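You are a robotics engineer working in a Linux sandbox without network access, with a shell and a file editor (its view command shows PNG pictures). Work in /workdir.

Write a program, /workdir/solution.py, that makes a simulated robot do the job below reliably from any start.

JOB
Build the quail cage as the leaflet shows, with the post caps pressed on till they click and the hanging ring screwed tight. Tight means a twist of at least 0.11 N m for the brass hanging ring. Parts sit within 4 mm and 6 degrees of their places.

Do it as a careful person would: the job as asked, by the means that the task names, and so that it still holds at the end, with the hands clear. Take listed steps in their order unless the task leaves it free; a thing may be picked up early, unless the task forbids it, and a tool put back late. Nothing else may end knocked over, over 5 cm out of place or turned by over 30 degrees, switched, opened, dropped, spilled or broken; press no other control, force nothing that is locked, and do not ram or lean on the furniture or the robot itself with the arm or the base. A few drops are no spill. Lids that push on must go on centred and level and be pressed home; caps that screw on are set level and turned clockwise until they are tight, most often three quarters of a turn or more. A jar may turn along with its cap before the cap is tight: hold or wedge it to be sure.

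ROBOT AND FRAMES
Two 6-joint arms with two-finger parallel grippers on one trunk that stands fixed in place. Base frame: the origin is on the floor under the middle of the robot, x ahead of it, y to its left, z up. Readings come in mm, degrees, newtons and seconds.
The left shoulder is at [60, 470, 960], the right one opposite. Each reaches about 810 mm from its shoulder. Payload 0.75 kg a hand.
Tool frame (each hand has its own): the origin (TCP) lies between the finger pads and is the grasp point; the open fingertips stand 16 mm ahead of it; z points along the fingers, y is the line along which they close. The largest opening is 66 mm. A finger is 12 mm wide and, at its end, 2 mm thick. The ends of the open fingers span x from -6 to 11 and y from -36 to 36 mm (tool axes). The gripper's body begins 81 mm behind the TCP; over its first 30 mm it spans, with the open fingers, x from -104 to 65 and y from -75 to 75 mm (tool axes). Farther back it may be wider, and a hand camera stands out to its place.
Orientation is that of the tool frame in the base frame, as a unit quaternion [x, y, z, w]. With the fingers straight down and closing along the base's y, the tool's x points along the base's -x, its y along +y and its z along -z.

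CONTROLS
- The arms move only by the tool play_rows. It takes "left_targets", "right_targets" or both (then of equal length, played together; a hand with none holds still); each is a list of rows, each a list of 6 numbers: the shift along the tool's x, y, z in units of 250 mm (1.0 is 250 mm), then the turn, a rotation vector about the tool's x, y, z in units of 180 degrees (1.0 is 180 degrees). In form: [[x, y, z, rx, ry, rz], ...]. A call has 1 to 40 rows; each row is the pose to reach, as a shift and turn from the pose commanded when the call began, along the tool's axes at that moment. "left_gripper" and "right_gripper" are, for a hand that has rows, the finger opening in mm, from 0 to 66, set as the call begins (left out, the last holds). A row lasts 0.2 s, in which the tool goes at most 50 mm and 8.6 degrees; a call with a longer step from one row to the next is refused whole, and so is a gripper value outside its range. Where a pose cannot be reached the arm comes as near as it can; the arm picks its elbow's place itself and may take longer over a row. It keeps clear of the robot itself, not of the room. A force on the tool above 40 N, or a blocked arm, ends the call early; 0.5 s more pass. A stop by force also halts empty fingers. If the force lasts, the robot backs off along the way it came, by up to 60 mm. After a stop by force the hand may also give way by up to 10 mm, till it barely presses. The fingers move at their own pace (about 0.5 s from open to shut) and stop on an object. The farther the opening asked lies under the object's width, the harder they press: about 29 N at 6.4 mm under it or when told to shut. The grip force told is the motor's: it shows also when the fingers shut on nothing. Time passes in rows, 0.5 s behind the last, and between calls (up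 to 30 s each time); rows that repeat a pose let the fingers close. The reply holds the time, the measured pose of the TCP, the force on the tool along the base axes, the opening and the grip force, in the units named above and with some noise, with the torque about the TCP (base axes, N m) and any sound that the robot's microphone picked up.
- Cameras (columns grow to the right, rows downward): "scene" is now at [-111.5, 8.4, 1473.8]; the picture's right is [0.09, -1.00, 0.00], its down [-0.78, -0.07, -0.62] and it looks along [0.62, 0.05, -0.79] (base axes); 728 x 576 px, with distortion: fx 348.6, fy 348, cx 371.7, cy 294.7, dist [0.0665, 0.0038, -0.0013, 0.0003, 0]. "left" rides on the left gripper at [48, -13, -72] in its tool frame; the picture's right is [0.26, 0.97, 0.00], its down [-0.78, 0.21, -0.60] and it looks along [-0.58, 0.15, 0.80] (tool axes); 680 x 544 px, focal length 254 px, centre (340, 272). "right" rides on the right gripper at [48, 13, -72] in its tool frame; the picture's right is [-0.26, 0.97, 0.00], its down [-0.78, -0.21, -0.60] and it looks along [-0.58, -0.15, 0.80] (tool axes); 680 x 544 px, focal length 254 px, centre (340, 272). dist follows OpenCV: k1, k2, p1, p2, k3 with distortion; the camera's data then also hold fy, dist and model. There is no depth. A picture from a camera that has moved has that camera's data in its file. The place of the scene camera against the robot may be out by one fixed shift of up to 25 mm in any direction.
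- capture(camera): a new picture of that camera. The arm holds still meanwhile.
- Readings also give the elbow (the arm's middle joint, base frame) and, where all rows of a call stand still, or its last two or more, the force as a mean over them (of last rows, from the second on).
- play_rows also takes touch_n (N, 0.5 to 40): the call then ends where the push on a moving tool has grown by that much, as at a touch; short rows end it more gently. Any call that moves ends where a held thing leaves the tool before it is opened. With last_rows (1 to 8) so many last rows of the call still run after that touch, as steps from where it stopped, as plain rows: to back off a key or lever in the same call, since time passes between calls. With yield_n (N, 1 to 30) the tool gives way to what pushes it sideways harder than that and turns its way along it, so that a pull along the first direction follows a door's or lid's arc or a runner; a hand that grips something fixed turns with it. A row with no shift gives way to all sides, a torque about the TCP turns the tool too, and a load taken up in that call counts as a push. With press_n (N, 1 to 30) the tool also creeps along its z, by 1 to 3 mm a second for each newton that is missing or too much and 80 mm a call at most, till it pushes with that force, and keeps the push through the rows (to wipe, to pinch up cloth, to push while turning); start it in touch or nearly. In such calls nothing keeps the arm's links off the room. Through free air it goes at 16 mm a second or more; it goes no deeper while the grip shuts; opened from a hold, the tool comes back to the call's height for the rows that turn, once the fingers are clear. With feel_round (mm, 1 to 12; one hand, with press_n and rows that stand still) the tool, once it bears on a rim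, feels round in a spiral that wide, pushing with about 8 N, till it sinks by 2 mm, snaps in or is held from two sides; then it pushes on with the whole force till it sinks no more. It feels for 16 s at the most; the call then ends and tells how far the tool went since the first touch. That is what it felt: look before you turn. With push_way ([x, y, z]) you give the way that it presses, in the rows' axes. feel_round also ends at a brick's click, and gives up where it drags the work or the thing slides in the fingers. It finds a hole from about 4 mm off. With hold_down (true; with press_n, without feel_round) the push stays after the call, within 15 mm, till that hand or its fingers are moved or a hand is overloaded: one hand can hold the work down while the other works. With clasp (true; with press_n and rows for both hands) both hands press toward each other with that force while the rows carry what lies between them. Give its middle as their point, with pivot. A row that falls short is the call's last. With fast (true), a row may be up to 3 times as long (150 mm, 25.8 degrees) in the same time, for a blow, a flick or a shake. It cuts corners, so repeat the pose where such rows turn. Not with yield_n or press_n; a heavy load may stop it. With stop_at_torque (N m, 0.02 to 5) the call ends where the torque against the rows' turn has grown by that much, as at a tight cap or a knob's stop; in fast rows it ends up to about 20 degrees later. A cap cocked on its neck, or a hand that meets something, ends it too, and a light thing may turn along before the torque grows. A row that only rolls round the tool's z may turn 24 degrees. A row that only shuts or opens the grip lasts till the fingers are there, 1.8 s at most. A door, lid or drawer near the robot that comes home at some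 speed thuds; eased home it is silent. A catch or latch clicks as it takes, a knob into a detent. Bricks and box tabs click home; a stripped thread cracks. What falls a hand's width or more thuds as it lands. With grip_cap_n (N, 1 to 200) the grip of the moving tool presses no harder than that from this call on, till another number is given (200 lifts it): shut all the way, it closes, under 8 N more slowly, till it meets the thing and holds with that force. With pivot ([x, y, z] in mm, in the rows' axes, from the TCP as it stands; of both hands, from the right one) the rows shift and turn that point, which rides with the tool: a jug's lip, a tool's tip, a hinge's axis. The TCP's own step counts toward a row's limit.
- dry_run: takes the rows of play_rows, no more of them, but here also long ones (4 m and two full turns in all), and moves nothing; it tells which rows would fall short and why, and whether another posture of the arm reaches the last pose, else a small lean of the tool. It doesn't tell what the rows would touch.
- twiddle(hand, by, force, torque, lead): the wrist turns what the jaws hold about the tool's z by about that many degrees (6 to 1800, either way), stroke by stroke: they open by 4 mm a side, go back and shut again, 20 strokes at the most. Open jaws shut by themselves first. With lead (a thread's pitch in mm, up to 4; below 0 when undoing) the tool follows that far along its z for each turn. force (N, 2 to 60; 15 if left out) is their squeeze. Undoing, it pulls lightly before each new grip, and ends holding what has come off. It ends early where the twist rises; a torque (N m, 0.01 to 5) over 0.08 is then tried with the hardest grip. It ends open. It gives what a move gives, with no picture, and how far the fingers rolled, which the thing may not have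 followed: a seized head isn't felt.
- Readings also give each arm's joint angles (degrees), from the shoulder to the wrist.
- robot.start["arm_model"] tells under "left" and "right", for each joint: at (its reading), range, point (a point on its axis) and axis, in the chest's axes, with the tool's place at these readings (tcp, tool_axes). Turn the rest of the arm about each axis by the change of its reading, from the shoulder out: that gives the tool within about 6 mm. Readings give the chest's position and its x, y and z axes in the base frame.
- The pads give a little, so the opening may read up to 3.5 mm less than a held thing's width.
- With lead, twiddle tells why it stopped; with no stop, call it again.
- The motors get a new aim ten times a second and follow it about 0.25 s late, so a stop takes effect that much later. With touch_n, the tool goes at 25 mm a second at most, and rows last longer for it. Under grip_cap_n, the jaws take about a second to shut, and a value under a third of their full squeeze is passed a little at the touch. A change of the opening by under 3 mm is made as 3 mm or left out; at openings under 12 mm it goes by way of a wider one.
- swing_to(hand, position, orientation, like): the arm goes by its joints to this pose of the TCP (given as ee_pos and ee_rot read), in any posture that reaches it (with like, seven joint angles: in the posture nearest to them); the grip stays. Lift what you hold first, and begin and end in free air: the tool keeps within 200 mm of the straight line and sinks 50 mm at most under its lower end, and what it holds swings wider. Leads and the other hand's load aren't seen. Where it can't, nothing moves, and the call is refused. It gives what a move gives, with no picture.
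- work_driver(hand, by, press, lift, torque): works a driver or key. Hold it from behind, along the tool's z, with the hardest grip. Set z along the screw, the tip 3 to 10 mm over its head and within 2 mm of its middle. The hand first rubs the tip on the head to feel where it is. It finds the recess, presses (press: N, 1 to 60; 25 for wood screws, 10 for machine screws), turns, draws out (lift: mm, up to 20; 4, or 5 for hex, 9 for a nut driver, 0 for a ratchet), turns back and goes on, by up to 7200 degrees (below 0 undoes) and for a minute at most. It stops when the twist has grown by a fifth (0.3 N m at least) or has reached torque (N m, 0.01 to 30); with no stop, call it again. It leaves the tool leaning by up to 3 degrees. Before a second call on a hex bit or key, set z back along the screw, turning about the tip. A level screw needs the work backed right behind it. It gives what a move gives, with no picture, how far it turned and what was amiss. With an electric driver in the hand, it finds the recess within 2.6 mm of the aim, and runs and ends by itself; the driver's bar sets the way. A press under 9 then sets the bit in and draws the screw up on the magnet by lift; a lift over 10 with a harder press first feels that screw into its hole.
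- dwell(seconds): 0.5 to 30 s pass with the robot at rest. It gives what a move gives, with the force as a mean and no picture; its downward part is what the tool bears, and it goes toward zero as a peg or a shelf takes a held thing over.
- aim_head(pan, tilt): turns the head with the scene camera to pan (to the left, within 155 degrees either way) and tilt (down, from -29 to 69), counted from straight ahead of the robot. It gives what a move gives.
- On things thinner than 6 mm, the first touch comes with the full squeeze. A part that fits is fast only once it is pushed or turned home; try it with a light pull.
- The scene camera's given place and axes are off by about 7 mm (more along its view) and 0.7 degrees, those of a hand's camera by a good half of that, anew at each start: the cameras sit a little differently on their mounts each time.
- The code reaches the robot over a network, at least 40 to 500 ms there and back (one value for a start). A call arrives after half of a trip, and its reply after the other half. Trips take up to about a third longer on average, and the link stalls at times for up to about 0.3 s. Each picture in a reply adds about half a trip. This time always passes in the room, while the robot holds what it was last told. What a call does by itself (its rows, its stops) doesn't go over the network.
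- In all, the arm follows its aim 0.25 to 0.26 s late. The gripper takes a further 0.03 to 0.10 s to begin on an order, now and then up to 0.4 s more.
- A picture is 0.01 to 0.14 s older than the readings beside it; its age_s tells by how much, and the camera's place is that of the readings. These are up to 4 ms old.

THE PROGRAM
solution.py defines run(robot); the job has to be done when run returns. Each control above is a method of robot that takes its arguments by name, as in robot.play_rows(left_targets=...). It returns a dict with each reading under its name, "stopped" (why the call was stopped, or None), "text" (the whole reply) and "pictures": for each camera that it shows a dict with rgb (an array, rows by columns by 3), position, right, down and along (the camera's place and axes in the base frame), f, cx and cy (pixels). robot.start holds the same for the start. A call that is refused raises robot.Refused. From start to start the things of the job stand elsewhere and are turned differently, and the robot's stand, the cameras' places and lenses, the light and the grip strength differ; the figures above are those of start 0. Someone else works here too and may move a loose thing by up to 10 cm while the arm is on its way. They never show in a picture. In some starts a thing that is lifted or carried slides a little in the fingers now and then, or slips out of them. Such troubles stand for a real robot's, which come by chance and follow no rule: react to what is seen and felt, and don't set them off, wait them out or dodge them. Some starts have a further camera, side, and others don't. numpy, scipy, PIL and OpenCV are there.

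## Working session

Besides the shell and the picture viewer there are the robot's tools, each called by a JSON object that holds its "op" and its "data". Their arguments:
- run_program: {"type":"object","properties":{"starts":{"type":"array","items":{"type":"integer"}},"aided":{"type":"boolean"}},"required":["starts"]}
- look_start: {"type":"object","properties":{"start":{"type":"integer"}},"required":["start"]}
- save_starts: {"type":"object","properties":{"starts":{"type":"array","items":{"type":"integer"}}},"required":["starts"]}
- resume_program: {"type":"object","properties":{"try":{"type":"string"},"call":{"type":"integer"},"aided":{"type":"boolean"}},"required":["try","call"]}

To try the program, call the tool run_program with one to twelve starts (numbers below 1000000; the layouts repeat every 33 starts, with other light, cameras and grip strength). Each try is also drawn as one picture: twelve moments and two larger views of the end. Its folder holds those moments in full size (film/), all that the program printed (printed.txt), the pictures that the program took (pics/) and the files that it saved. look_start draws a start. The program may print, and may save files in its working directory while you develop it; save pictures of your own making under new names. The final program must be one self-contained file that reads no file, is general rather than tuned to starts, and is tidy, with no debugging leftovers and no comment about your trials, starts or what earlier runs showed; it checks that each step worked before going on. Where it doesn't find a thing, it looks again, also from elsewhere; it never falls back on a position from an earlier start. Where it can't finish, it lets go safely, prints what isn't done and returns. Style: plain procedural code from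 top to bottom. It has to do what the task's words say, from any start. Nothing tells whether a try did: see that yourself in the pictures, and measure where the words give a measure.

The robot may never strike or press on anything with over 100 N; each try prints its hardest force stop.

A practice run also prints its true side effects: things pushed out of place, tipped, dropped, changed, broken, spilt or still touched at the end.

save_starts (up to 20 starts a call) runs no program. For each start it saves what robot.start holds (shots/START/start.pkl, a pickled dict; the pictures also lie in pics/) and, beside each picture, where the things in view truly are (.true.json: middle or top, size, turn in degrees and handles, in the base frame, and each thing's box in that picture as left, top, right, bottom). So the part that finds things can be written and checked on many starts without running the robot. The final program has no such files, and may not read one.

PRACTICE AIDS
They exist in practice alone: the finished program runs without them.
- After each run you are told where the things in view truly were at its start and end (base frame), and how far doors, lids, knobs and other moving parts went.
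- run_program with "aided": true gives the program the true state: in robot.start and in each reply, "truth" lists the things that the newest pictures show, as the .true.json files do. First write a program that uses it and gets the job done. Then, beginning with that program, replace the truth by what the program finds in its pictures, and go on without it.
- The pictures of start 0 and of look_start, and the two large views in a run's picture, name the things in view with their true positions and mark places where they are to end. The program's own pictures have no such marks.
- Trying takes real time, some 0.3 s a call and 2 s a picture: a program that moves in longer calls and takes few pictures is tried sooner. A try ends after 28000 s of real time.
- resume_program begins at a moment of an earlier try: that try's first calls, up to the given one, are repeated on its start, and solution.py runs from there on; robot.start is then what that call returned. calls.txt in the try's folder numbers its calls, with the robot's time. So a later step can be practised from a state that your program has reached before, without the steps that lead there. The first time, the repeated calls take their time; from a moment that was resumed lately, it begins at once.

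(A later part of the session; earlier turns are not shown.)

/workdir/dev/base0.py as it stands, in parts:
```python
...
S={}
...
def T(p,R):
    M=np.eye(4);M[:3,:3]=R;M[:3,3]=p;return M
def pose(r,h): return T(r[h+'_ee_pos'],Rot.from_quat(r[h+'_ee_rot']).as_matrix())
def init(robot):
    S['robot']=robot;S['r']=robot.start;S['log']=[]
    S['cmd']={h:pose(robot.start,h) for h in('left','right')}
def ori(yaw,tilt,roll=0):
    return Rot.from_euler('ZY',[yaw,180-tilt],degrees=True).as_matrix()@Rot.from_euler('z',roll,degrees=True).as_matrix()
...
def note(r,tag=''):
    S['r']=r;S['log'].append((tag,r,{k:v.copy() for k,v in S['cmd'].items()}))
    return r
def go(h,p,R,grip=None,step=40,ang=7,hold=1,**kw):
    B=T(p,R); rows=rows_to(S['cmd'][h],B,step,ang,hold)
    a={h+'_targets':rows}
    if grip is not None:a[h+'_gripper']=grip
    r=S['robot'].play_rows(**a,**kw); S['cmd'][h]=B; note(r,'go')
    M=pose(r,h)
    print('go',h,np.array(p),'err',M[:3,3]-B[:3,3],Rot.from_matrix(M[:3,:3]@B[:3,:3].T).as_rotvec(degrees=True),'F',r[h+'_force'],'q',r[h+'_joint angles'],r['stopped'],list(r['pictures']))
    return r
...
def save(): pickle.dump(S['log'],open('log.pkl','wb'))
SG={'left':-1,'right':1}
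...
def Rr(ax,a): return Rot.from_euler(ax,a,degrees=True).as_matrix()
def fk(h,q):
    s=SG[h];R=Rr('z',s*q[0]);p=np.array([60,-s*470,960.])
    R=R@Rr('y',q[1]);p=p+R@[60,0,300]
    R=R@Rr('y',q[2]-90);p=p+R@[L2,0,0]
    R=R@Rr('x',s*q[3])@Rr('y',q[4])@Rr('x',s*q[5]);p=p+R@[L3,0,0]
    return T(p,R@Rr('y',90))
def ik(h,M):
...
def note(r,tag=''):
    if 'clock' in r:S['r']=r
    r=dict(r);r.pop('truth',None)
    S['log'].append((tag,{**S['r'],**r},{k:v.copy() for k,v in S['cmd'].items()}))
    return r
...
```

```bash
cd /workdir
cat > dev/v0.py <<'E'
import sys,glob,os;sys.path.insert(0,'/workdir/dev')
from base0 import *
from scipy.optimize import least_squares
def ex(v): return T(v[:3],Rot.from_rotvec(v[3:],degrees=True).as_matrix())
def lg(M): return np.r_[M[:3,3],Rot.from_matrix(M[:3,:3]).as_rotvec(degrees=True)]
inv=np.linalg.inv
def ortho(R): U,_,V=np.linalg.svd(R);return U@V
def load(f):
    d=json.load(open(f[:-4]+'.json'));d['rgb']=cv2.imread(f)[:,:,::-1].astype(np.float32)
    d['C']=T(d['position'],ortho(np.c_[d['right'],d['down'],d['along']]));d['name']=f;return d
def tr(M,P): return P@M[:3,:3].T+M[:3,3]
def pj(d,C,P):
    Q=tr(inv(C),P);return Q[:,:2]/np.maximum(Q[:,2:],1)*d['f']+[d['cx'],d['cy']]-.5
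def line(a,b,out,w,n=None):
    a,b=np.array(a,float),np.array(b,float);n=n or max(2,int(np.linalg.norm(b-a)/5));t=(np.arange(n)+.5)/n*.9+.05
    return np.c_[a+t[:,None]*(b-a),np.tile(np.r_[(b-a)/np.linalg.norm(b-a),out,w],(n,1))]
def circ(c,r,w,n=24):
    a=np.arange(n)*2*np.pi/n;o=np.c_[np.cos(a),np.sin(a),0*a]
    return np.c_[np.array(c)+r*o,-o[:,1],o[:,0],0*a,o,np.tile(w,(n,1))]
WARM=[-1,0,1];DARK=[1,.5,.5]
def profiles(d,C,M,E,w):
    P=tr(M,E[:,:3]);u=pj(d,C,P);t=pj(d,C,P+E[:,3:6]@M[:3,:3].T*.1)-u;o=pj(d,C,P+E[:,6:9]@M[:3,:3].T*.1)-u
    t/=np.linalg.norm(t,axis=1)[:,None]+1e-9;n=np.c_[-t[:,1],t[:,0]];n*=np.sign((n*o).sum(1))[:,None]
    s=np.arange(-w-1,w+1.01,.5);g=0
    for k in(-1,0,1):
        X=(u[:,None]+s[None,:,None]*n[:,None]+k*t[:,None]).astype(np.float32)
        g=g+cv2.remap(d['rgb'],X[...,0],X[...,1],cv2.INTER_CUBIC,borderMode=cv2.BORDER_REPLICATE)/3
    f=(g*E[:,None,9:12]).sum(2);G=f[:,4:]-f[:,:-4]
    ok=(u>3).all(1)&(u<np.array(d['rgb'].shape[1::-1])-4).all(1)
    if 'mask' in d: ui=np.clip(u,0,[679,543]).astype(int);ok&=~d['mask'][ui[:,1],ui[:,0]]
    return u,n,s[2:-2],np.maximum(G,0)*ok[:,None]
def peaks(s,G,c,sig):
    pk=np.zeros_like(G);pk[:,1:-1]=G[:,1:-1]*(G[:,1:-1]>=G[:,2:])*(G[:,1:-1]>G[:,:-2])
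    k=np.clip((pk*np.exp(-.5*((s-c[:,None])/sig)**2)).argmax(1),1,len(s)-2);i=np.arange(len(G))
    a,b,e=G[i,k-1],G[i,k],G[i,k+1]
    return s[k]+.25*(a-e)/np.minimum(a-2*b+e,-1e-6)*(pk[i,k]>0),pk[i,k]
def shift(n,s,G,w):
    g=np.arange(-w,w+1.);D=np.stack(np.meshgrid(g,g),-1).reshape(-1,2)
    k=np.clip(np.round((D@n.T-s[0])*2).astype(int),0,len(s)-1)
    return D[np.minimum(cv2.GaussianBlur(G,(9,1),2),30)[np.arange(len(G)),k].sum(1).argmax()]
def draw(d,u,ok=None,sc=1):
    im=cv2.resize(d['rgb'][:,:,::-1].astype(np.uint8),None,fx=sc,fy=sc,interpolation=cv2.INTER_CUBIC)
    for i,p in enumerate(u):cv2.circle(im,tuple(np.clip((p+.5)*sc-.5,-999,9999).round().astype(int)),1 if sc>1 else 0,(0,255,0) if ok is None or ok[i] else (0,0,255),-1)
    return im
def floor_edges(g,eye):
    so,sw,wx,wy,wr,by,br=g;E=[]
    for k in range(4):
        R=Rr('z',90*k);z=-30 if (R.T@eye)[0]>105 else 0
        E.append(line(R@[105,-105,z],R@[105,105,z],R@[1,0,z/30],WARM))
        for j in range(4):
            Q=Rr('z',90*j);E.append(line(R@[so,so,0]+Q@[sw,-sw*.7,0],R@[so,so,0]+Q@[sw,sw*.7,0],Q@[1,0,0],DARK,3))
    return np.vstack(E+[circ([wx,wy,0],wr,DARK),circ([-wx,wy,0],wr,DARK),circ([0,by,0],br,DARK)])
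E
cat > dev/m4.py <<'E'
from v0 import *
g=np.array([85,7,36,-42,21.7,32,28.7]);out={}
for st,run in ((2,'006_start2'),(30,'006_start30'),(25,'006_start25')):
    t=json.load(open(f'shots/{st}/pics/000_scene.true.json'))['things'][0];F=T(np.array(t['centre'])+[0,0,15],Rr('z',t['yaw']))
    for h in SG:
        fs=sorted(glob.glob(f'runs/{run}/pics/*_{h}.png'))[8:]
        if not fs:continue
        ds=[load(f) for f in fs];mx=np.max([d['rgb'].mean(2) for d in ds],0);sd=np.std([d['rgb'][...,0] for d in ds],0)
        mask=cv2.dilate((sd<12).astype(np.uint8),np.ones((15,15)))>0;ims=[];res=[]
        for d in ds:
            d['mask']=mask;C=d['C'];E=floor_edges(g,tr(inv(F),C[None,:3,3])[0])
            u,n,s,G=profiles(d,C,F,E,45);D=shift(n,s,G,30);C=C@ex(np.r_[0,0,0,np.degrees(D[1]/254),-np.degrees(D[0]/254),0])
            for sig in (5,3,1.5,1):
                E=floor_edges(g,tr(inv(F),C[None,:3,3])[0]);u,n,s,G=profiles(d,C,F,E,10);o,w=peaks(s,G,np.zeros(len(u)),sig);x=u+n*o[:,None];w=np.minimum(w/25,1)*(w>6)
                fn=lambda v:np.r_[((pj(d,C@ex(v),tr(F,E[:,:3]))-x)*n).sum(1)*w,v/[30,30,30,8,8,8]]
                r=least_squares(fn,np.zeros(6),loss='cauchy',f_scale=sig/3);C=C@ex(r.x)
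            ok=(abs(r.fun[:-6])<.8)&(w>0)
            res.append(dict(name=d['name'],C0=d['C'],C=C,x=x[ok],n=n[ok],ok=ok,w=w[ok],F=F,eye=tr(inv(F),C[None,:3,3])[0],P=E[ok,:3]))
            if len(ims)<6:ims.append(draw(d,pj(d,C,tr(F,E[:,:3])),ok))
        out[st,h]=res
        print(st,h,'inl',[int(r['ok'].sum()) for r in res]);e=np.array([lg(inv(r['C0'])@r['C']) for r in res]);print(' mean',np.median(e,0),'sd',e.std(0))
        if (st,h)==(2,'right'):cv2.imwrite('/workdir/v/a.png',np.vstack([np.hstack(ims[:3]),np.hstack(ims[3:])]))
pickle.dump(out,open('dev/cal.pkl','wb'))
E
time timeout 500 python3 dev/m4.py
```

```text
2 left inl [213, 198, 184, 193, 214, 190, 220, 170, 204, 207, 178, 233, 200, 228, 187, 214, 237, 193, 196, 226, 212, 226, 178, 175, 169, 189, 178, 225, 214, 177]
 mean [  6.44   1.1  -12.69   1.27  -1.47   1.52] sd [7.54 5.66 5.31 1.33 1.97 1.22]
2 right inl [213, 220, 187, 205, 175, 234, 170, 211, 222, 234, 214, 229, 194, 183, 218, 216, 205, 198, 214, 202, 197, 241, 231, 228, 230, 190, 209, 195, 200, 240]
 mean [ 5.9   3.33 -5.1  -0.34 -0.26  3.22] sd [6.74 7.36 4.41 2.18 1.47 0.97]
30 left inl [204, 168, 213, 178, 191, 177, 215, 204, 177, 220, 188, 195, 192, 191, 212, 205, 224, 198, 220, 214, 215, 210, 243, 223, 192, 177, 186, 229, 207, 210]
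 mean [-2.76  2.16  4.84 -0.57  0.61  3.23] sd [3.89 4.97 3.06 1.12 1.76 1.16]
30 right inl [190, 184, 158, 162, 179, 181, 145, 146, 189, 146, 183, 167, 150, 177, 164, 163, 199, 166, 177]
 mean [-6.13 -2.53 -2.14  0.47 -0.31 -1.1 ] sd [4.34 4.59 4.85 2.23 1.61 1.07]
25 left inl [86, 91, 112, 103, 136, 99, 114, 111]
 mean [ 7.91 -3.15 -0.37 -0.07 -1.93  0.64] sd [6.42 5.66 1.8  1.54 1.44 0.58]
real	0m10.046s
user	0m15.594s
sys	0m0.625s
```

View /workdir/v/a.png

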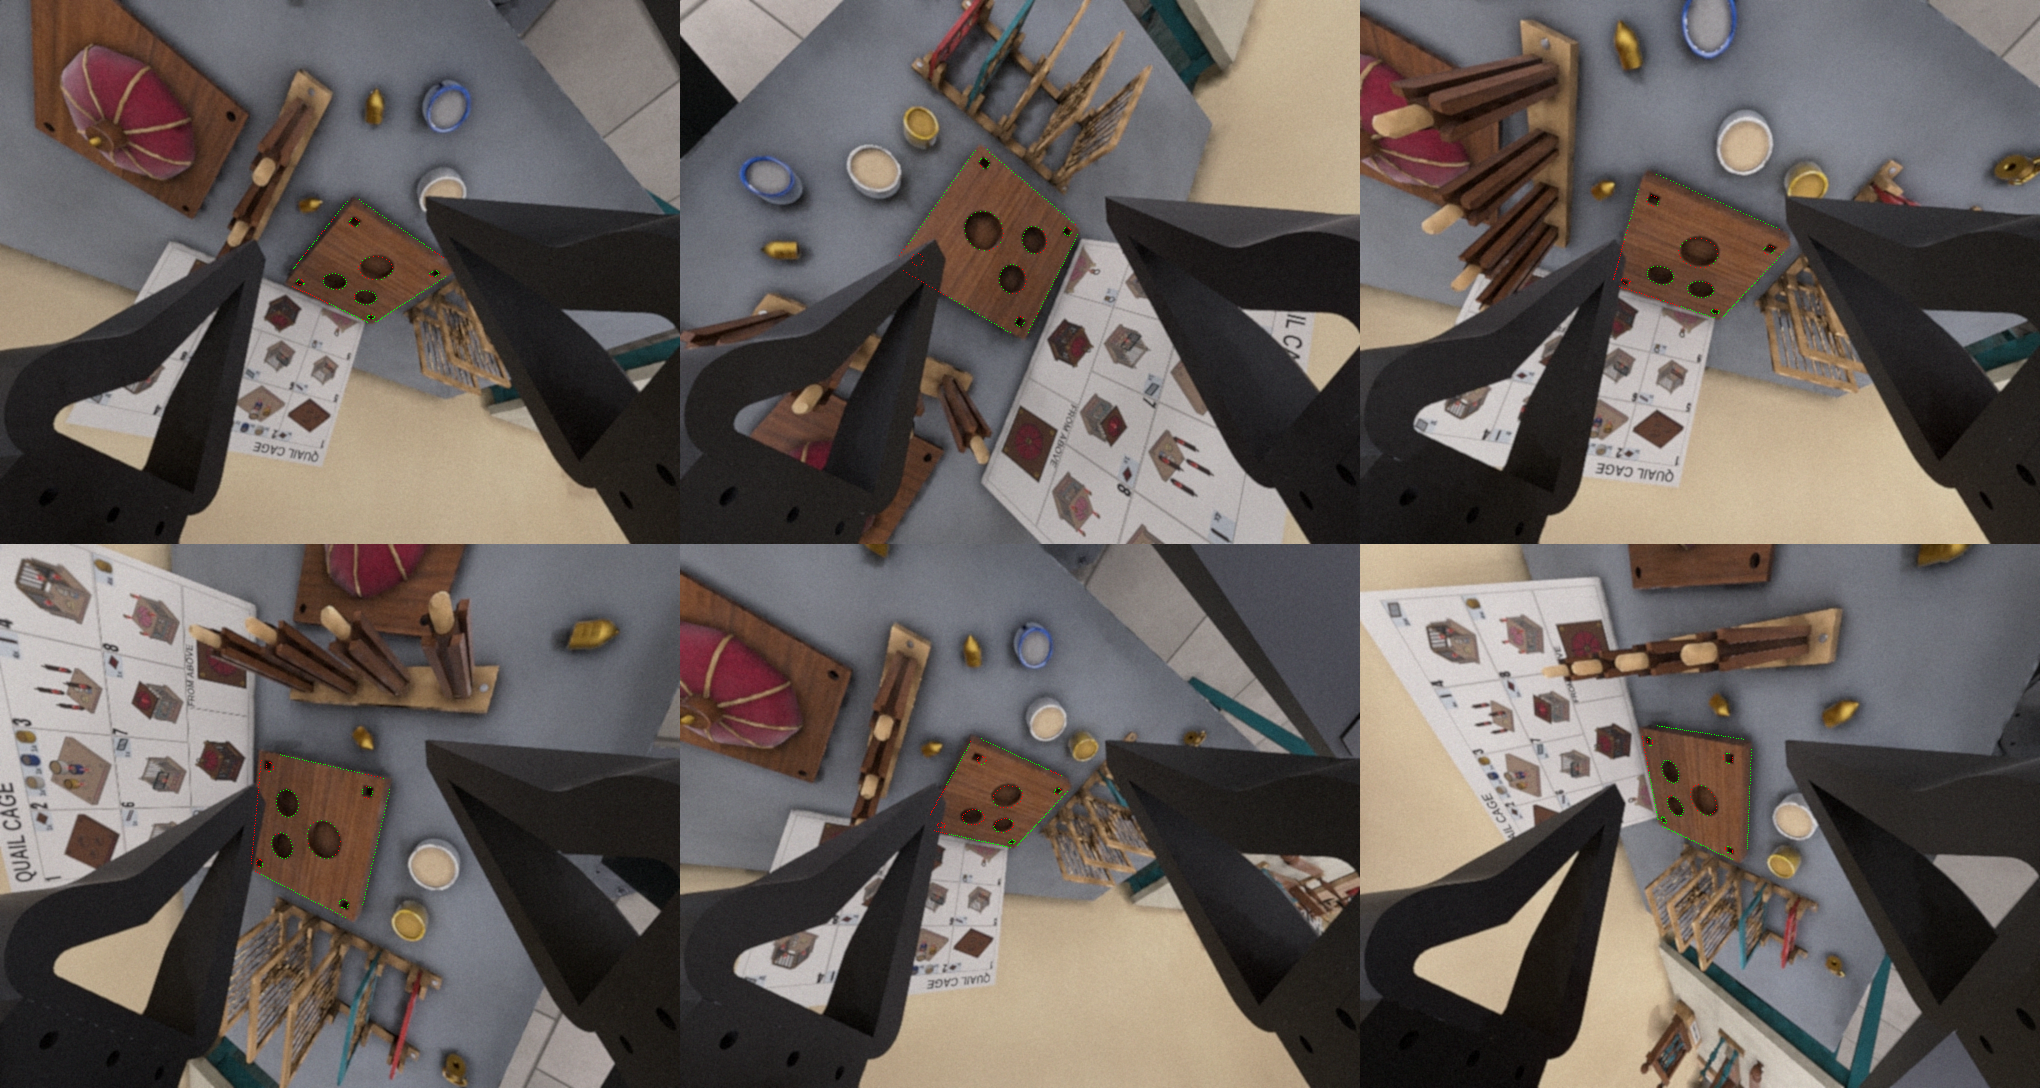

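```bash
cd /workdir; cat > dev/m5.py <<'E'
from v0 import *
log=pickle.load(open('runs/006_start2/log.pkl','rb'))
small=[(t,{k:v for k,v in r.items() if k not in('pictures','text','arm_model')},c) for t,r,c in log]
pickle.dump(small,open('dev/log2.pkl','wb'))
for h in SG:
    m=[];m2=[]
    for t,r,c in log:
        if t=='look' and h in r['pictures']:
            p=r['pictures'][h];C=T(p['position'],ortho(np.c_[p['right'],p['down'],p['along']]));q=np.delete(r[h+'_joint angles'],2)
            m.append(lg(inv(pose(r,h))@C));m2.append(lg(inv(fk(h,q))@pose(r,h)))
    print(h,np.round(np.median(m,0),3).tolist(),np.std(m,0),np.mean(m2,0),np.std(m2,0))
    # stiffness: J^T w against q_cmd-q
    X=[];Y=[];G=[]
    for t,r,c in log:
        if t=='jgo' and abs(np.array(r[h+'_ee_pos'])[1])<400:
            q=np.delete(r[h+'_joint angles'],2);qc=min(ik(h,c[h]),key=lambda x:abs(x-q).sum(),default=None)
            if qc is None:continue
            M=fk(h,q);J=np.array([np.r_[(fk(h,q+e*.01)[:3,3]-M[:3,3])/1000,Rot.from_matrix(fk(h,q+e*.01)[:3,:3]@M[:3,:3].T).as_rotvec()]/np.radians(.01) for e in np.eye(6)])
            X.append(qc-q);Y.append(J@np.r_[r[h+'_force'],r[h+'_wrist_torque']])
    X=np.array(X);Y=np.array(Y);print(len(X))
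    for j in range(6):
        k=np.polyfit(X[:,j],Y[:,j],1);print(' j',j,'Nm/deg',k,'res',np.std(Y[:,j]-np.polyval(k,X[:,j])).round(3),'tau',np.percentile(Y[:,j],[5,25,50,75,95]),'dq',np.percentile(X[:,j],[5,25,50,75,95]))
E
timeout 300 python3 dev/m5.py
```

```text
left [47.049, -12.208, -69.926, -31.148, -23.917, 72.452] [0.56 0.84 0.45 0.12 0.07 0.07] [ 0.26 -0.08 -0.25  0.   -0.03 -0.03] [0.29 0.31 0.32 0.05 0.06 0.05]
36
 j 0 Nm/deg [-2.56 -0.22] res 1.412 tau [-2.66 -1.13 -0.16  0.86  1.77] dq [-0.25 -0.09 -0.02  0.09  0.18]
 j 1 Nm/deg [0.21 1.06] res 1.331 tau [-1.9  -0.    0.93  1.84  2.6 ] dq [-2.87 -2.11 -0.89  0.21  0.51]
 j 2 Nm/deg [-0.65  1.39] res 3.227 tau [-3.89 -2.8   1.62  3.95  4.97] dq [-0.45  0.24  0.75  1.15  3.32]
 j 3 Nm/deg [-0.2   0.02] res 0.324 tau [-0.42 -0.24  0.04  0.27  0.63] dq [-0.33 -0.23 -0.11  0.05  0.35]
 j 4 Nm/deg [0.23 0.76] res 3.019 tau [-3.11 -2.56  0.81  3.55  4.56] dq [-1.53 -0.73 -0.44 -0.1   0.21]
 j 5 Nm/deg [-0.03  0.  ] res 0.039 tau [-0.06 -0.03  0.01  0.04  0.06] dq [-0.57 -0.36 -0.11  0.35  0.67]
right [48.273, 12.79, -72.711, -25.698, -33.364, 100.81] [0.26 0.36 0.19 0.1  0.15 0.07] [ 0.23 -0.01 -0.31  0.01 -0.06  0.05] [0.35 0.3  0.3  0.06 0.05 0.06]
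36
 j 0 Nm/deg [-0.72  0.13] res 0.737 tau [-1.06 -0.28  0.01  0.54  1.14] dq [-0.28 -0.13  0.02  0.18  0.27]
 j 1 Nm/deg [-0.39  0.31] res 1.245 tau [-1.51  0.06  0.46  1.45  2.53] dq [-2.32 -1.62 -0.44  0.1   0.4 ]
 j 2 Nm/deg [-1.39  1.33] res 2.722 tau [-4.01 -1.72  1.71  3.26  3.78] dq [-0.48  0.03  0.54  0.89  1.31]
 j 3 Nm/deg [-0.67 -0.13] res 0.27 tau [-0.43 -0.22 -0.1   0.1   0.49] dq [-0.49 -0.3  -0.13  0.06  0.23]
 j 4 Nm/deg [-2.21 -0.65] res 2.107 tau [-2.94 -2.07  0.55  2.51  2.91] dq [-0.94 -0.59 -0.43 -0.33 -0.12]
 j 5 Nm/deg [-0.05  0.  ] res 0.045 tau [-0.08 -0.04  0.    0.03  0.06] dq [-0.42 -0.08  0.13  0.3   0.6 ]
```

```bash
cd /workdir; cat > dev/m6.py <<'E'
from v0 import *
cal=pickle.load(open('dev/cal.pkl','rb'))
def frames(h,q):
    s=SG[h];R=Rr('z',s*q[0]);p=np.array([60,-s*470,960.]);o=[(p,np.array([0,0,s*1.])),(p,R[:,1])]
    R=R@Rr('y',q[1]);p=p+R@[60,0,300];o.append((p,R[:,1]))
    R=R@Rr('y',q[2]-90);p=p+R@[L2,0,0];o.append((p,s*R[:,0]));R=R@Rr('x',s*q[3]);o.append((p,R[:,1]))
    R=R@Rr('y',q[4]);o.append((p,s*R[:,0]))
    return o
def grav(h,q):
    o=frames(h,q);M=fk(h,q)
    ms=[(1,.79,(o[1][0]+o[2][0])/2+.2*(o[2][0]-o[1][0])),(2,.74,o[2][0]*.4+o[3][0]*.6),(4,.12,o[3][0]+M[:3,2]*40),(5,.6,tr(M,np.array([[-10,0,-95.]]))[0])]
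    return np.array([sum(m*9.81*np.cross(c-o[j][0],[0,0,-1])@o[j][1]/1000 for k,m,c in ms if k>=j) for j in range(6)])
names=['off']*6+['mt']*3+['mr']*3+['cmp']*6+['bg']*6+['bm']*6+['sc']*6+['F']*3
for (st,h),res in cal.items():
    if len(res)<15:continue
    d0=pickle.load(open(f'shots/{st}/start.pkl','rb'));p=d0['pictures'][h];Mn=inv(pose(d0,h))@T(p['position'],ortho(np.c_[p['right'],p['down'],p['along']]))
    d=dict(f=254.4,cx=340,cy=272);qp=None
    for r in res:
        r['q']=[q for q in ik(h,r['C0']@inv(Mn)) if q[4]>0][0];r['g']=grav(h,r['q']);r['dir']=np.zeros(6) if qp is None else np.clip((r['q']-qp)/1.,-1,1);qp=r['q']
        r['free']=((pj(d,r['C'],tr(r['F'],r['P']))-r['x'])*r['n']).sum(1)
        r['J']=np.array([(((pj(d,r['C']@ex(e*1e-3),tr(r['F'],r['P']))-r['x'])*r['n']).sum(1)-r['free'])/1e-3 for e in np.eye(6)]).T
        r['L']=np.linalg.cholesky(r['J'].T@r['J']/len(r['J'])).T
    print(st,h,'free rms',np.sqrt(np.mean(np.concatenate([r['free'] for r in res])**2)).round(3),'g',np.mean([r['g'] for r in res],0),np.std([r['g'] for r in res],0))
    def model(x,r):
        q=r['q']+x[:6]+x[12:18]*r['g']+x[18:24]*np.tanh(r['g']/.05)+x[24:30]*r['dir']+x[30:36]*np.sin(np.radians(r['q']))
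        return inv(r['F']@ex(np.r_[x[36:38],0,0,0,x[38]])@inv(r['F']))@fk(h,q)@ex(np.r_[x[6:9],0,0,0])@Mn@ex(np.r_[0,0,0,x[9:12]])
    for use in (['off'],['off','cmp'],['off','cmp','bg'],['off','cmp','bm'],['off','cmp','sc'],['off','cmp','bg','bm','sc']):
        sd=np.array([dict(off=2,mt=5,mr=.6,cmp=1.,bg=1,bm=1,sc=1,F=.4)[n] if n in use+['mt','mr','F'] else 1e-6 for n in names])
        fn=lambda z:np.r_[np.concatenate([r['L']@lg(inv(r['C'])@model(z*sd,r)) for r in res]),z*.15]
        o=least_squares(fn,np.zeros(len(sd)),loss='soft_l1',f_scale=.5,max_nfev=8);x=o.x*sd
        e=o.fun[:-len(sd)].reshape(-1,6);print('  ',use,'px rms med %.2f max %.2f'%(np.median(np.linalg.norm(e,axis=1)),np.linalg.norm(e,axis=1).max()))
        if len(use)!=3:print('      ',{n:np.round(x[[i for i,m in enumerate(names) if m==n]],2).tolist() for n in use+['mt','mr']})
E
time timeout 570 python3 dev/m6.py
```

```text
Traceback (most recent call last):
  File "/workdir/dev/m6.py", line 19, in <module>
    r['q']=[q for q in ik(h,r['C0']@inv(Mn)) if q[4]>0][0];r['g']=grav(h,r['q']);r['dir']=np.zeros(6) if qp is None else np.clip((r['q']-qp)/1.,-1,1);qp=r['q']
           ~~~~~~~~~~~~~~~~~~~~~~~~~~~~~~~~~~~~~~~~~~~~^^^
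IndexError: list index out of range

real	0m0.345s
user	0m0.487s
sys	0m0.060s
```

```bash
cd /workdir; sed -i "s/^    d=dict(f=254.4,cx=340,cy=272);qp=None/    d=dict(f=254.4,cx=340,cy=272);qp=None;res=[r for r in res if [q for q in ik(h,r['C0']@inv(Mn)) if q[4]>0]]/" dev/m6.py; export OMP_NUM_THREADS=1; time timeout 570 python3 dev/m6.py
```

```text
2 left free rms 0.337 g [0.   7.77 3.47 0.11 0.08 0.  ] [0.   1.1  0.14 0.27 0.11 0.02]
   ['off'] px rms med 0.78 max 1.88
       {'off': [-0.15, -0.45, 0.28, -0.45, 1.59, -1.45], 'mt': [4.74, 0.42, -5.89], 'mr': [0.08, -0.03, 0.12]}
   ['off', 'cmp'] px rms med 1.60 max 2.88
       {'off': [-0.14, -0.22, 0.36, -0.44, 1.05, -0.68], 'cmp': [-0.0, -0.13, 0.27, -0.02, -0.01, -0.0], 'mt': [0.71, -0.89, -0.24], 'mr': [0.05, -0.08, 0.03]}
   ['off', 'cmp', 'bg'] px rms med 1.67 max 3.28
   ['off', 'cmp', 'bm'] px rms med 1.28 max 2.96
   ['off', 'cmp', 'sc'] px rms med 1.58 max 2.88
   ['off', 'cmp', 'bg', 'bm', 'sc'] px rms med 1.99 max 3.77
       {'off': [-0.12, -0.26, 0.29, -0.57, 1.11, -0.81], 'cmp': [-0.0, -0.14, 0.18, 0.01, -0.02, -0.0], 'bg': [-0.0, -0.07, 0.07, 0.07, 0.0, -0.05], 'bm': [0.06, 0.02, -0.02, -0.03, 0.09, -0.09], 'sc': [0.01, 0.05, -0.08, -0.0, 0.28, -0.03], 'mt': [0.95, -1.0, -0.37], 'mr': [0.07, -0.09, 0.04]}
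2 right free rms 0.391 g [0.   7.12 3.59 0.01 0.18 0.  ] [0.   1.03 0.12 0.22 0.11 0.02]
   ['off'] px rms med 0.73 max 1.93
       {'off': [-0.69, 0.36, 0.09, 2.99, -1.68, 0.86], 'mt': [4.39, 1.03, -5.82], 'mr': [-0.37, -0.09, 0.03]}
   ['off', 'cmp'] px rms med 0.83 max 2.03
       {'off': [-0.71, -0.47, 0.21, 2.98, -1.64, 0.89], 'cmp': [0.0, 0.04, 0.07, 0.36, -0.13, 0.01], 'mt': [0.99, 0.03, -2.16], 'mr': [-0.1, -0.04, 0.07]}
   ['off', 'cmp', 'bg'] px rms med 0.61 max 1.79
   ['off', 'cmp', 'bm'] px rms med 0.63 max 1.46
   ['off', 'cmp', 'sc'] px rms med 0.58 max 1.80
   ['off', 'cmp', 'bg', 'bm', 'sc'] px rms med 0.93 max 1.93
       {'off': [-0.95, -0.56, 0.17, 3.19, -1.29, 0.93], 'cmp': [0.0, 0.04, 0.13, 0.13, -0.04, 0.0], 'bg': [0.0, -0.14, 0.04, 0.08, -0.14, 0.04], 'bm': [0.07, -0.03, -0.01, 0.08, 0.05, 0.11], 'sc': [0.17, 0.14, -0.07, -0.24, -0.24, 0.06], 'mt': [0.96, -0.05, -1.7], 'mr': [-0.07, -0.06, 0.07]}
30 left free rms 0.291 g [0.   6.73 3.44 0.02 0.04 0.  ] [0.   1.15 0.06 0.2  0.06 0.01]
   ['off'] px rms med 0.68 max 2.33
       {'off': [0.95, 0.57, -0.15, -1.1, -2.08, -0.96], 'mt': [-0.81, -3.68, 0.51], 'mr': [-0.19, 0.09, 0.24]}
   ['off', 'cmp'] px rms med 0.58 max 2.34
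       {'off': [0.95, -0.31, 0.02, -1.07, -2.23, -1.11], 'cmp': [-0.0, 0.08, 0.05, 0.2, 0.0, -0.01], 'mt': [-1.23, -2.25, 0.46], 'mr': [0.01, -0.03, 0.14]}
   ['off', 'cmp', 'bg'] px rms med 0.53 max 2.24
   ['off', 'cmp', 'bm'] px rms med 0.53 max 2.20
   ['off', 'cmp', 'sc'] px rms med 0.47 max 2.40
   ['off', 'cmp', 'bg', 'bm', 'sc'] px rms med 0.59 max 2.41
       {'off': [0.82, 0.21, -0.08, -1.05, -1.5, -1.22], 'cmp': [-0.0, 0.06, -0.07, 0.06, -0.01, 0.0], 'bg': [0.0, 0.05, -0.02, -0.03, -0.0, 0.03], 'bm': [0.02, 0.03, 0.04, 0.0, -0.01, 0.02], 'sc': [0.19, -0.03, -0.02, -0.11, -0.36, 0.11], 'mt': [-0.85, -1.37, 0.03], 'mr': [-0.03, -0.13, 0.06]}
30 right free rms 0.349 g [ 0.    7.94  3.63 -0.02  0.21  0.  ] [0.   0.79 0.09 0.19 0.09 0.02]
   ['off'] px rms med 0.65 max 1.54
       {'off': [-0.11, -0.24, 0.41, -1.37, 1.21, 0.4], 'mt': [0.86, -2.55, -0.46], 'mr': [-0.03, -0.24, -0.09]}
   ['off', 'cmp'] px rms med 0.81 max 1.52
       {'off': [-0.17, -0.27, 0.11, -1.39, 1.04, 0.45], 'cmp': [0.0, -0.02, 0.15, -0.08, 0.09, -0.0], 'mt': [0.87, -2.58, -0.19], 'mr': [-0.01, -0.24, -0.08]}
   ['off', 'cmp', 'bg'] px rms med 0.64 max 1.64
   ['off', 'cmp', 'bm'] px rms med 0.63 max 1.51
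   ['off', 'cmp', 'sc'] px rms med 0.44 max 1.47
   ['off', 'cmp', 'bg', 'bm', 'sc'] px rms med 0.60 max 1.52
       {'off': [-0.02, -0.2, 0.12, -1.5, 0.8, 0.35], 'cmp': [0.0, -0.02, 0.13, -0.01, 0.05, -0.0], 'bg': [0.0, -0.05, 0.03, 0.0, 0.17, -0.03], 'bm': [-0.05, 0.01, -0.0, -0.06, -0.01, 0.04], 'sc': [-0.02, 0.04, -0.05, 0.03, 0.19, -0.07], 'mt': [1.02, -2.67, -0.25], 'mr': [-0.01, -0.25, -0.1]}
real	0m32.311s
user	0m32.235s
sys	0m0.050s
```

```bash
cd /workdir; python3 - <<'E'
s=open('dev/m6.py').read()
i=s.index("    for use in")
s=s[:i]+'''    full=lambda x:np.concatenate([r['L']@lg(inv(r['C'])@model(x,r)) for r in res])
    x0=np.zeros(39);S0=dict(off=2,mt=5,mr=.6,cmp=.5,bg=.5,bm=.5,sc=1,F=.4)
    for use in (['off'],['off'],['off','cmp'],['off','cmp','bg'],['off','cmp','bm'],['off','cmp','sc'],['off','cmp','bg','bm','sc']):
        sd=np.array([S0[n] if n in use+['mt','mr','F'] else 1e-6 for n in names])
        if use==['off']:f0=full(x0);J=np.array([(full(x0+e*1e-3)-f0)/1e-3 for e in np.eye(39)]).T;b=f0-J@x0
        w=np.ones(len(b))
        for it in range(8):
            x=np.linalg.solve(J.T@(J*w[:,None])/.15**2+np.diag(1/sd**2),-J.T@(w*b)/.15**2);e=(J@x+b).reshape(-1,6);n=np.linalg.norm(e,axis=1);w=np.repeat(1/(1+(n/.7)**2),6)
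        if use==['off']:x0=x
        print('  ',use,'px rms med %.2f 80%% %.2f max %.2f'%(np.median(n),np.percentile(n,80),n.max()))
        if len(use) in(2,5):print('      ',{n:np.round(x[[i for i,m in enumerate(names) if m==n]],2).tolist() for n in use+['mt','mr']})
'''
open('dev/m6.py','w').write(s)
E
export OMP_NUM_THREADS=1; time timeout 570 python3 dev/m6.py
```

```text
2 left free rms 0.337 g [0.   7.77 3.47 0.11 0.08 0.  ] [0.   1.1  0.14 0.27 0.11 0.02]
   ['off'] px rms med 0.60 80% 0.96 max 2.00
   ['off'] px rms med 0.60 80% 0.95 max 1.99
   ['off', 'cmp'] px rms med 0.52 80% 0.90 max 1.70
       {'off': [-0.22, 1.87, -0.34, -0.39, 2.44, -1.85], 'cmp': [0.0, -0.14, -0.28, -0.1, 0.25, -0.35], 'mt': [7.7, 1.16, -9.82], 'mr': [-0.14, -0.1, 0.1]}
   ['off', 'cmp', 'bg'] px rms med 0.51 80% 0.92 max 1.70
   ['off', 'cmp', 'bm'] px rms med 0.55 80% 0.89 max 1.69
   ['off', 'cmp', 'sc'] px rms med 0.52 80% 0.88 max 1.68
   ['off', 'cmp', 'bg', 'bm', 'sc'] px rms med 0.50 80% 0.86 max 1.75
       {'off': [-0.29, 1.36, 0.88, -0.4, 2.82, -1.68], 'cmp': [0.0, -0.09, -0.61, -0.38, 0.3, -0.03], 'bg': [0.0, 0.08, 0.05, 0.07, 0.02, -0.37], 'bm': [-0.01, -0.0, -0.02, -0.04, -0.01, -0.06], 'sc': [0.11, -0.16, 0.11, -0.02, -0.49, 0.02], 'mt': [7.74, 0.75, -9.22], 'mr': [-0.2, -0.12, 0.07]}
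2 right free rms 0.391 g [0.   7.12 3.59 0.01 0.18 0.  ] [0.   1.03 0.12 0.22 0.11 0.02]
   ['off'] px rms med 0.59 80% 0.85 max 1.94
   ['off'] px rms med 0.61 80% 0.86 max 1.97
   ['off', 'cmp'] px rms med 0.49 80% 0.75 max 1.84
       {'off': [-0.68, -1.95, 2.06, 2.96, -2.21, 0.93], 'cmp': [0.0, 0.14, -0.21, 0.66, 0.48, -0.32], 'mt': [0.67, 0.89, -1.61], 'mr': [0.1, -0.19, -0.05]}
   ['off', 'cmp', 'bg'] px rms med 0.47 80% 0.76 max 1.89
   ['off', 'cmp', 'bm'] px rms med 0.48 80% 0.76 max 1.86
   ['off', 'cmp', 'sc'] px rms med 0.46 80% 0.73 max 1.86
   ['off', 'cmp', 'bg', 'bm', 'sc'] px rms med 0.43 80% 0.63 max 1.80
       {'off': [-1.39, -2.54, 2.17, 2.93, -2.02, 1.08], 'cmp': [0.0, 0.17, -0.01, 0.5, 0.21, -0.02], 'bg': [0.0, -0.16, 0.14, -0.02, -0.09, -0.07], 'bm': [-0.01, 0.03, 0.0, 0.01, 0.0, 0.01], 'sc': [1.04, -0.3, -0.4, -0.06, 0.01, -0.09], 'mt': [0.13, 1.67, 1.96], 'mr': [-0.07, -0.26, -0.1]}
30 left free rms 0.291 g [0.   6.73 3.44 0.02 0.04 0.  ] [0.   1.15 0.06 0.2  0.06 0.01]
   ['off'] px rms med 0.49 80% 0.71 max 2.46
   ['off'] px rms med 0.48 80% 0.69 max 2.47
   ['off', 'cmp'] px rms med 0.49 80% 0.65 max 2.48
       {'off': [0.97, -1.2, -0.5, -1.08, -2.38, -0.96], 'cmp': [0.0, 0.11, 0.32, 0.82, 0.47, -0.1], 'mt': [-3.56, -3.11, 4.19], 'mr': [0.23, 0.13, 0.27]}
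   ['off', 'cmp', 'bg'] px rms med 0.47 80% 0.68 max 2.42
   ['off', 'cmp', 'bm'] px rms med 0.42 80% 0.64 max 2.33
   ['off', 'cmp', 'sc'] px rms med 0.44 80% 0.60 max 2.50
   ['off', 'cmp', 'bg', 'bm', 'sc'] px rms med 0.39 80% 0.63 max 2.34
       {'off': [0.58, -1.68, 0.68, -1.05, -2.41, -0.94], 'cmp': [0.0, 0.06, 0.31, 0.43, 0.33, 0.01], 'bg': [0.0, -0.11, 0.04, -0.04, 0.04, 0.18], 'bm': [0.01, 0.05, 0.03, -0.01, -0.02, -0.02], 'sc': [0.58, 0.35, -0.57, -0.38, -0.09, -0.05], 'mt': [-4.54, -2.46, 7.48], 'mr': [0.27, 0.06, 0.21]}
30 right free rms 0.349 g [ 0.    7.94  3.63 -0.02  0.21  0.  ] [0.   0.79 0.09 0.19 0.09 0.02]
   ['off'] px rms med 0.42 80% 0.52 max 1.58
   ['off'] px rms med 0.40 80% 0.53 max 1.60
   ['off', 'cmp'] px rms med 0.34 80% 0.49 max 1.62
       {'off': [0.03, 1.2, -0.09, -1.61, 1.86, -0.13], 'cmp': [0.0, -0.08, -0.18, 0.15, 0.02, -0.14], 'mt': [4.16, -4.23, -1.06], 'mr': [-0.45, -0.12, -0.02]}
   ['off', 'cmp', 'bg'] px rms med 0.38 80% 0.47 max 1.48
   ['off', 'cmp', 'bm'] px rms med 0.31 80% 0.48 max 1.59
   ['off', 'cmp', 'sc'] px rms med 0.36 80% 0.45 max 1.58
   ['off', 'cmp', 'bg', 'bm', 'sc'] px rms med 0.30 80% 0.42 max 1.45
       {'off': [0.52, 0.54, -0.34, -1.7, 1.52, -0.09], 'cmp': [0.0, 0.05, 0.04, -0.47, 0.02, 0.0], 'bg': [0.0, 0.03, -0.02, 0.07, -0.51, -0.08], 'bm': [0.0, 0.05, 0.04, -0.01, -0.01, 0.0], 'sc': [-0.56, -0.71, -0.3, -0.04, 0.53, -0.15], 'mt': [4.29, -3.98, -2.93], 'mr': [-0.34, -0.12, -0.02]}
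real	0m1.936s
user	0m1.879s
sys	0m0.038s
```

```bash
cd /workdir
cat > dev/dog.py <<'E'
import threading as _th, os as _os, time as _tm, sys as _sy, faulthandler as _fh
def _dog(limit):
    def bite():
        _tm.sleep(limit); print('WATCHDOG',flush=True); _os._exit(3)
    _th.Thread(target=bite,daemon=True).start()
E
cat > dev/e4.py <<'E'
def one(h,q,tag,n=1,**kw):
    M=fk(h,q);D=np.linalg.inv(S['cmd'][h])@M
    rows=[list(np.r_[D[:3,3]/250,Rot.from_matrix(D[:3,:3]).as_rotvec()/np.pi])]*n
    r=S['robot'].play_rows(**{h+'_targets':rows},**kw);S['cmd'][h]=M;note(r,tag);return r
def run(robot):
    _dog(600)
    init(robot);h='left'
    try:
        go(h,[380,540,1050],ori(10,30))
        q0=ik(h,S['cmd'][h])[0];print(q0)
        for t in (.5,.5,1,2,4): note(robot.dwell(seconds=t),'dw')
        for k in list(range(1,9))+list(range(7,-9,-1))+list(range(-7,1)):
            one(h,q0+k*np.array([.15,.4,.3,.3,.2,.3]),'st')
        one(h,q0+[2,-3,3,3,3,3],'big')
        for t in (.5,.5,1,2,4): note(robot.dwell(seconds=t),'dw')
        one(h,q0,'big')
        for t in (1,1,1,1): one(h,q0,'rep')
        go(h,[400,600,780],ori(20,20),grip=0)
        for z in (770,760,755,750,745,740,735,730,725,720,715,710,720,730,740,750,760,770,780): go(h,[400,600,z],ori(20,20),hold=0)
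        r=go(h,[400,600,700],ori(20,20),step=5,hold=0,touch_n=5);print(r['text'])
        r=note(robot.play_rows(left_targets=[[0]*6]),'zero')
        r=note(robot.play_rows(left_targets=[[0,0,-.1,0,0,0]]),'up')
        r=note(robot.play_rows(left_targets=[[0,0,.02*k,0,0,0] for k in range(1,30)]),'ram');print(r['text'])
        r=note(robot.play_rows(left_targets=[[0]*6]),'zero')
        r=note(robot.play_rows(left_targets=[[0,0,-.1,0,0,0]]),'up')
    finally: save()
E
cat dev/dog.py dev/base0.py dev/e4.py > solution.py
```

```text
(no output)
```

{"op": "run_program", "data": {"starts": [2]}}

```text
start 2: the program ran to its end; ended at 84 s after 75 calls; force stops 4, the hardest at 58 N; side effects: none; picture: runs/007_start2/film.png
truly, at the start (base frame, mm): cage floor middle [562.0, 17.0, 748.0], turned 88.0 degrees; yellow seed cup middle [388.0, 94.0, 749.0], turned -115.0 degrees; blue grit cup middle [307.0, -64.0, 749.0], turned -83.0 degrees; white sand dish middle [377.0, 7.0, 749.0], turned 174.0 degrees; grooved corner post middle [395.0, -190.0, 828.0], turned -90.0 degrees; grooved corner post middle [460.0, -190.0, 828.0], turned -90.0 degrees; grooved corner post middle [525.0, -190.0, 828.0], turned -90.0 degrees; grooved corner post middle [590.0, -190.0, 828.0], turned -90.0 degrees; red feeding gate middle [360.0, 250.0, 762.0], turned -90.0 degrees; teal cage door middle [420.0, 250.0, 785.0], turned -90.0 degrees; barred wall panel middle [480.0, 250.0, 808.0], turned -90.0 degrees; barred wall panel middle [540.0, 250.0, 808.0], turned -90.0 degrees; barred wall panel middle [600.0, 250.0, 808.0], turned -90.0 degrees; domed cage roof middle [519.0, -356.0, 775.0], turned 171.0 degrees; brass post cap middle [496.0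, -126.0, 744.0], turned -37.0 degrees; brass post cap middle [347.0, -126.0, 744.0], turned 32.0 degrees
truly, at the end (base frame, mm): cage floor middle [562.0, 17.0, 748.0], turned 88.0 degrees; yellow seed cup middle [388.0, 94.0, 749.0], turned -115.0 degrees; blue grit cup middle [307.0, -64.0, 749.0], turned -83.0 degrees; white sand dish middle [377.0, 7.0, 749.0], turned 174.0 degrees; grooved corner post middle [395.0, -190.0, 828.0], turned -90.0 degrees; grooved corner post middle [460.0, -190.0, 828.0], turned -90.0 degrees; grooved corner post middle [525.0, -190.0, 828.0], turned -90.0 degrees; grooved corner post middle [590.0, -190.0, 828.0], turned -90.0 degrees; red feeding gate middle [360.0, 250.0, 762.0], turned -90.0 degrees; teal cage door middle [420.0, 250.0, 785.0], turned -90.0 degrees; barred wall panel middle [480.0, 250.0, 808.0], turned -90.0 degrees; barred wall panel middle [540.0, 250.0, 808.0], turned -90.0 degrees; barred wall panel middle [600.0, 250.0, 808.0], turned -90.0 degrees; domed cage roof middle [519.0, -356.0, 775.0], turned 171.0 degrees; brass post cap middle [496.0, -126.0, 744.0], turned -37.0 degrees; brass post cap middle [347.0, -126.0, 744.0], turned 32.0 degrees
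-1.65 -1.36 -0.09] F [3.9, 2.4, -8.3] q [-21.4, 13.3, 0.0, 133.5, 11.3, 12.8, -11.8] None []
go left [400 600 780] err [-1.6 -6.5 30.6] [-1.76 -1.26 -0.22] F [3.6, 2.0, -8.1] q [-21.5, 11.3, 0.0, 133.5, 9.9, 14.8, -10.3] None []
go left [400 600 700] err [  1.   -4.7 107.6] [-1.36 -2.13 -0.3 ] F [1.6, 0.3, -5.6] q [-21.5, 12.1, 0.0, 133.5, 10.9, 13.2, -11.6] stopped in row 4 (left hand): the force on the tool changed by as much as was asked; the commanded pose now lies on the row's line, as far along as the tool got []
clock: 75.7
left_ee_pos: [401.0, 595.3, 807.6]
left_ee_rot: [-0.171, 0.967, 0.015, 0.187]
left_force: [1.6, 0.3, -5.6]
left_wrist_torque: [0.12, -0.23, 0.04]
left_opening: 0.0
left_finger_force: 0.1
left_joint angles: [-21.5, 12.1, 0.0, 133.5, 10.9, 13.2, -11.6]
left_elbow: [173.0, 513.9, 1240.9]
right_ee_pos: [316.4, -160.0, 1083.6]
right_ee_rot: [0.0, 1.0, -0.004, -0.002]
right_force: [0.4, 0.7, 0.4]
right_wrist_torque: [0.0, 0.0, -0.02]
right_opening: 65.9
right_finger_force: 0.0
right_joint angles: [50.4, 9.2, 0.0, 73.7, 0.0, 97.7, 50.4]
right_elbow: [127.9, -387.9, 1247.0]
left joints allow a turn about the tool's z of: [160.0, -190.0]
chest position: [-0.1, -0.0, 959.9]
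chest axes: [[1.0, 0.0, 0.0], [0.0, 1.0, 0.0], [0.0, 0.0, 1.0]]
head pan, tilt: [-11.7, 55.8]
stops so far: 3, the hardest at 58 N
stopped in row 4 (left hand): the force on the tool changed by as much as was asked; the commanded pose now lies on the row's line, as far along as the tool got
clock: 82.3
left_ee_pos: [426.0, 603.3, 753.9]
left_ee_rot: [-0.168, 0.968, 0.01, 0.188]
left_force: [-4.9, 2.0, 10.0]
left_wrist_torque: [0.03, 0.21, -0.06]
left_opening: 0.4
left_finger_force: 1.0
left_joint angles: [-21.7, 24.9, 0.0, 128.2, 30.8, 6.3, -32.0]
left_elbow: [227.9, 536.9, 1207.0]
right_ee_pos: [316.4, -160.0, 1083.6]
right_ee_rot: [0.0, 1.0, -0.004, -0.002]
right_force: [0.1, 0.1, 0.3]
right_wrist_torque: [0.02, 0.01, 0.01]
right_opening: 65.9
right_finger_force: 0.1
right_joint angles: [50.4, 9.2, 0.0, 73.7, 0.0, 97.7, 50.4]
right_elbow: [127.9, -387.9, 1247.0]
left joints allow a turn about the tool's z of: [150.0, -210.0]
chest position: [-0.4, -0.2, 959.9]
chest axes: [[1.0, -0.0002, 0.0004], [0.0002, 1.0, 0.0003], [-0.0004, -0.0003, 1.0]]
head pan, tilt: [-11.7, 55.8]
stops so far: 4, the hardest at 58 N
stopped in row 22 (left hand): the force on the tool passed its limit at 47 N (the readings are from after the stop); the commanded pose is now the measured one
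```

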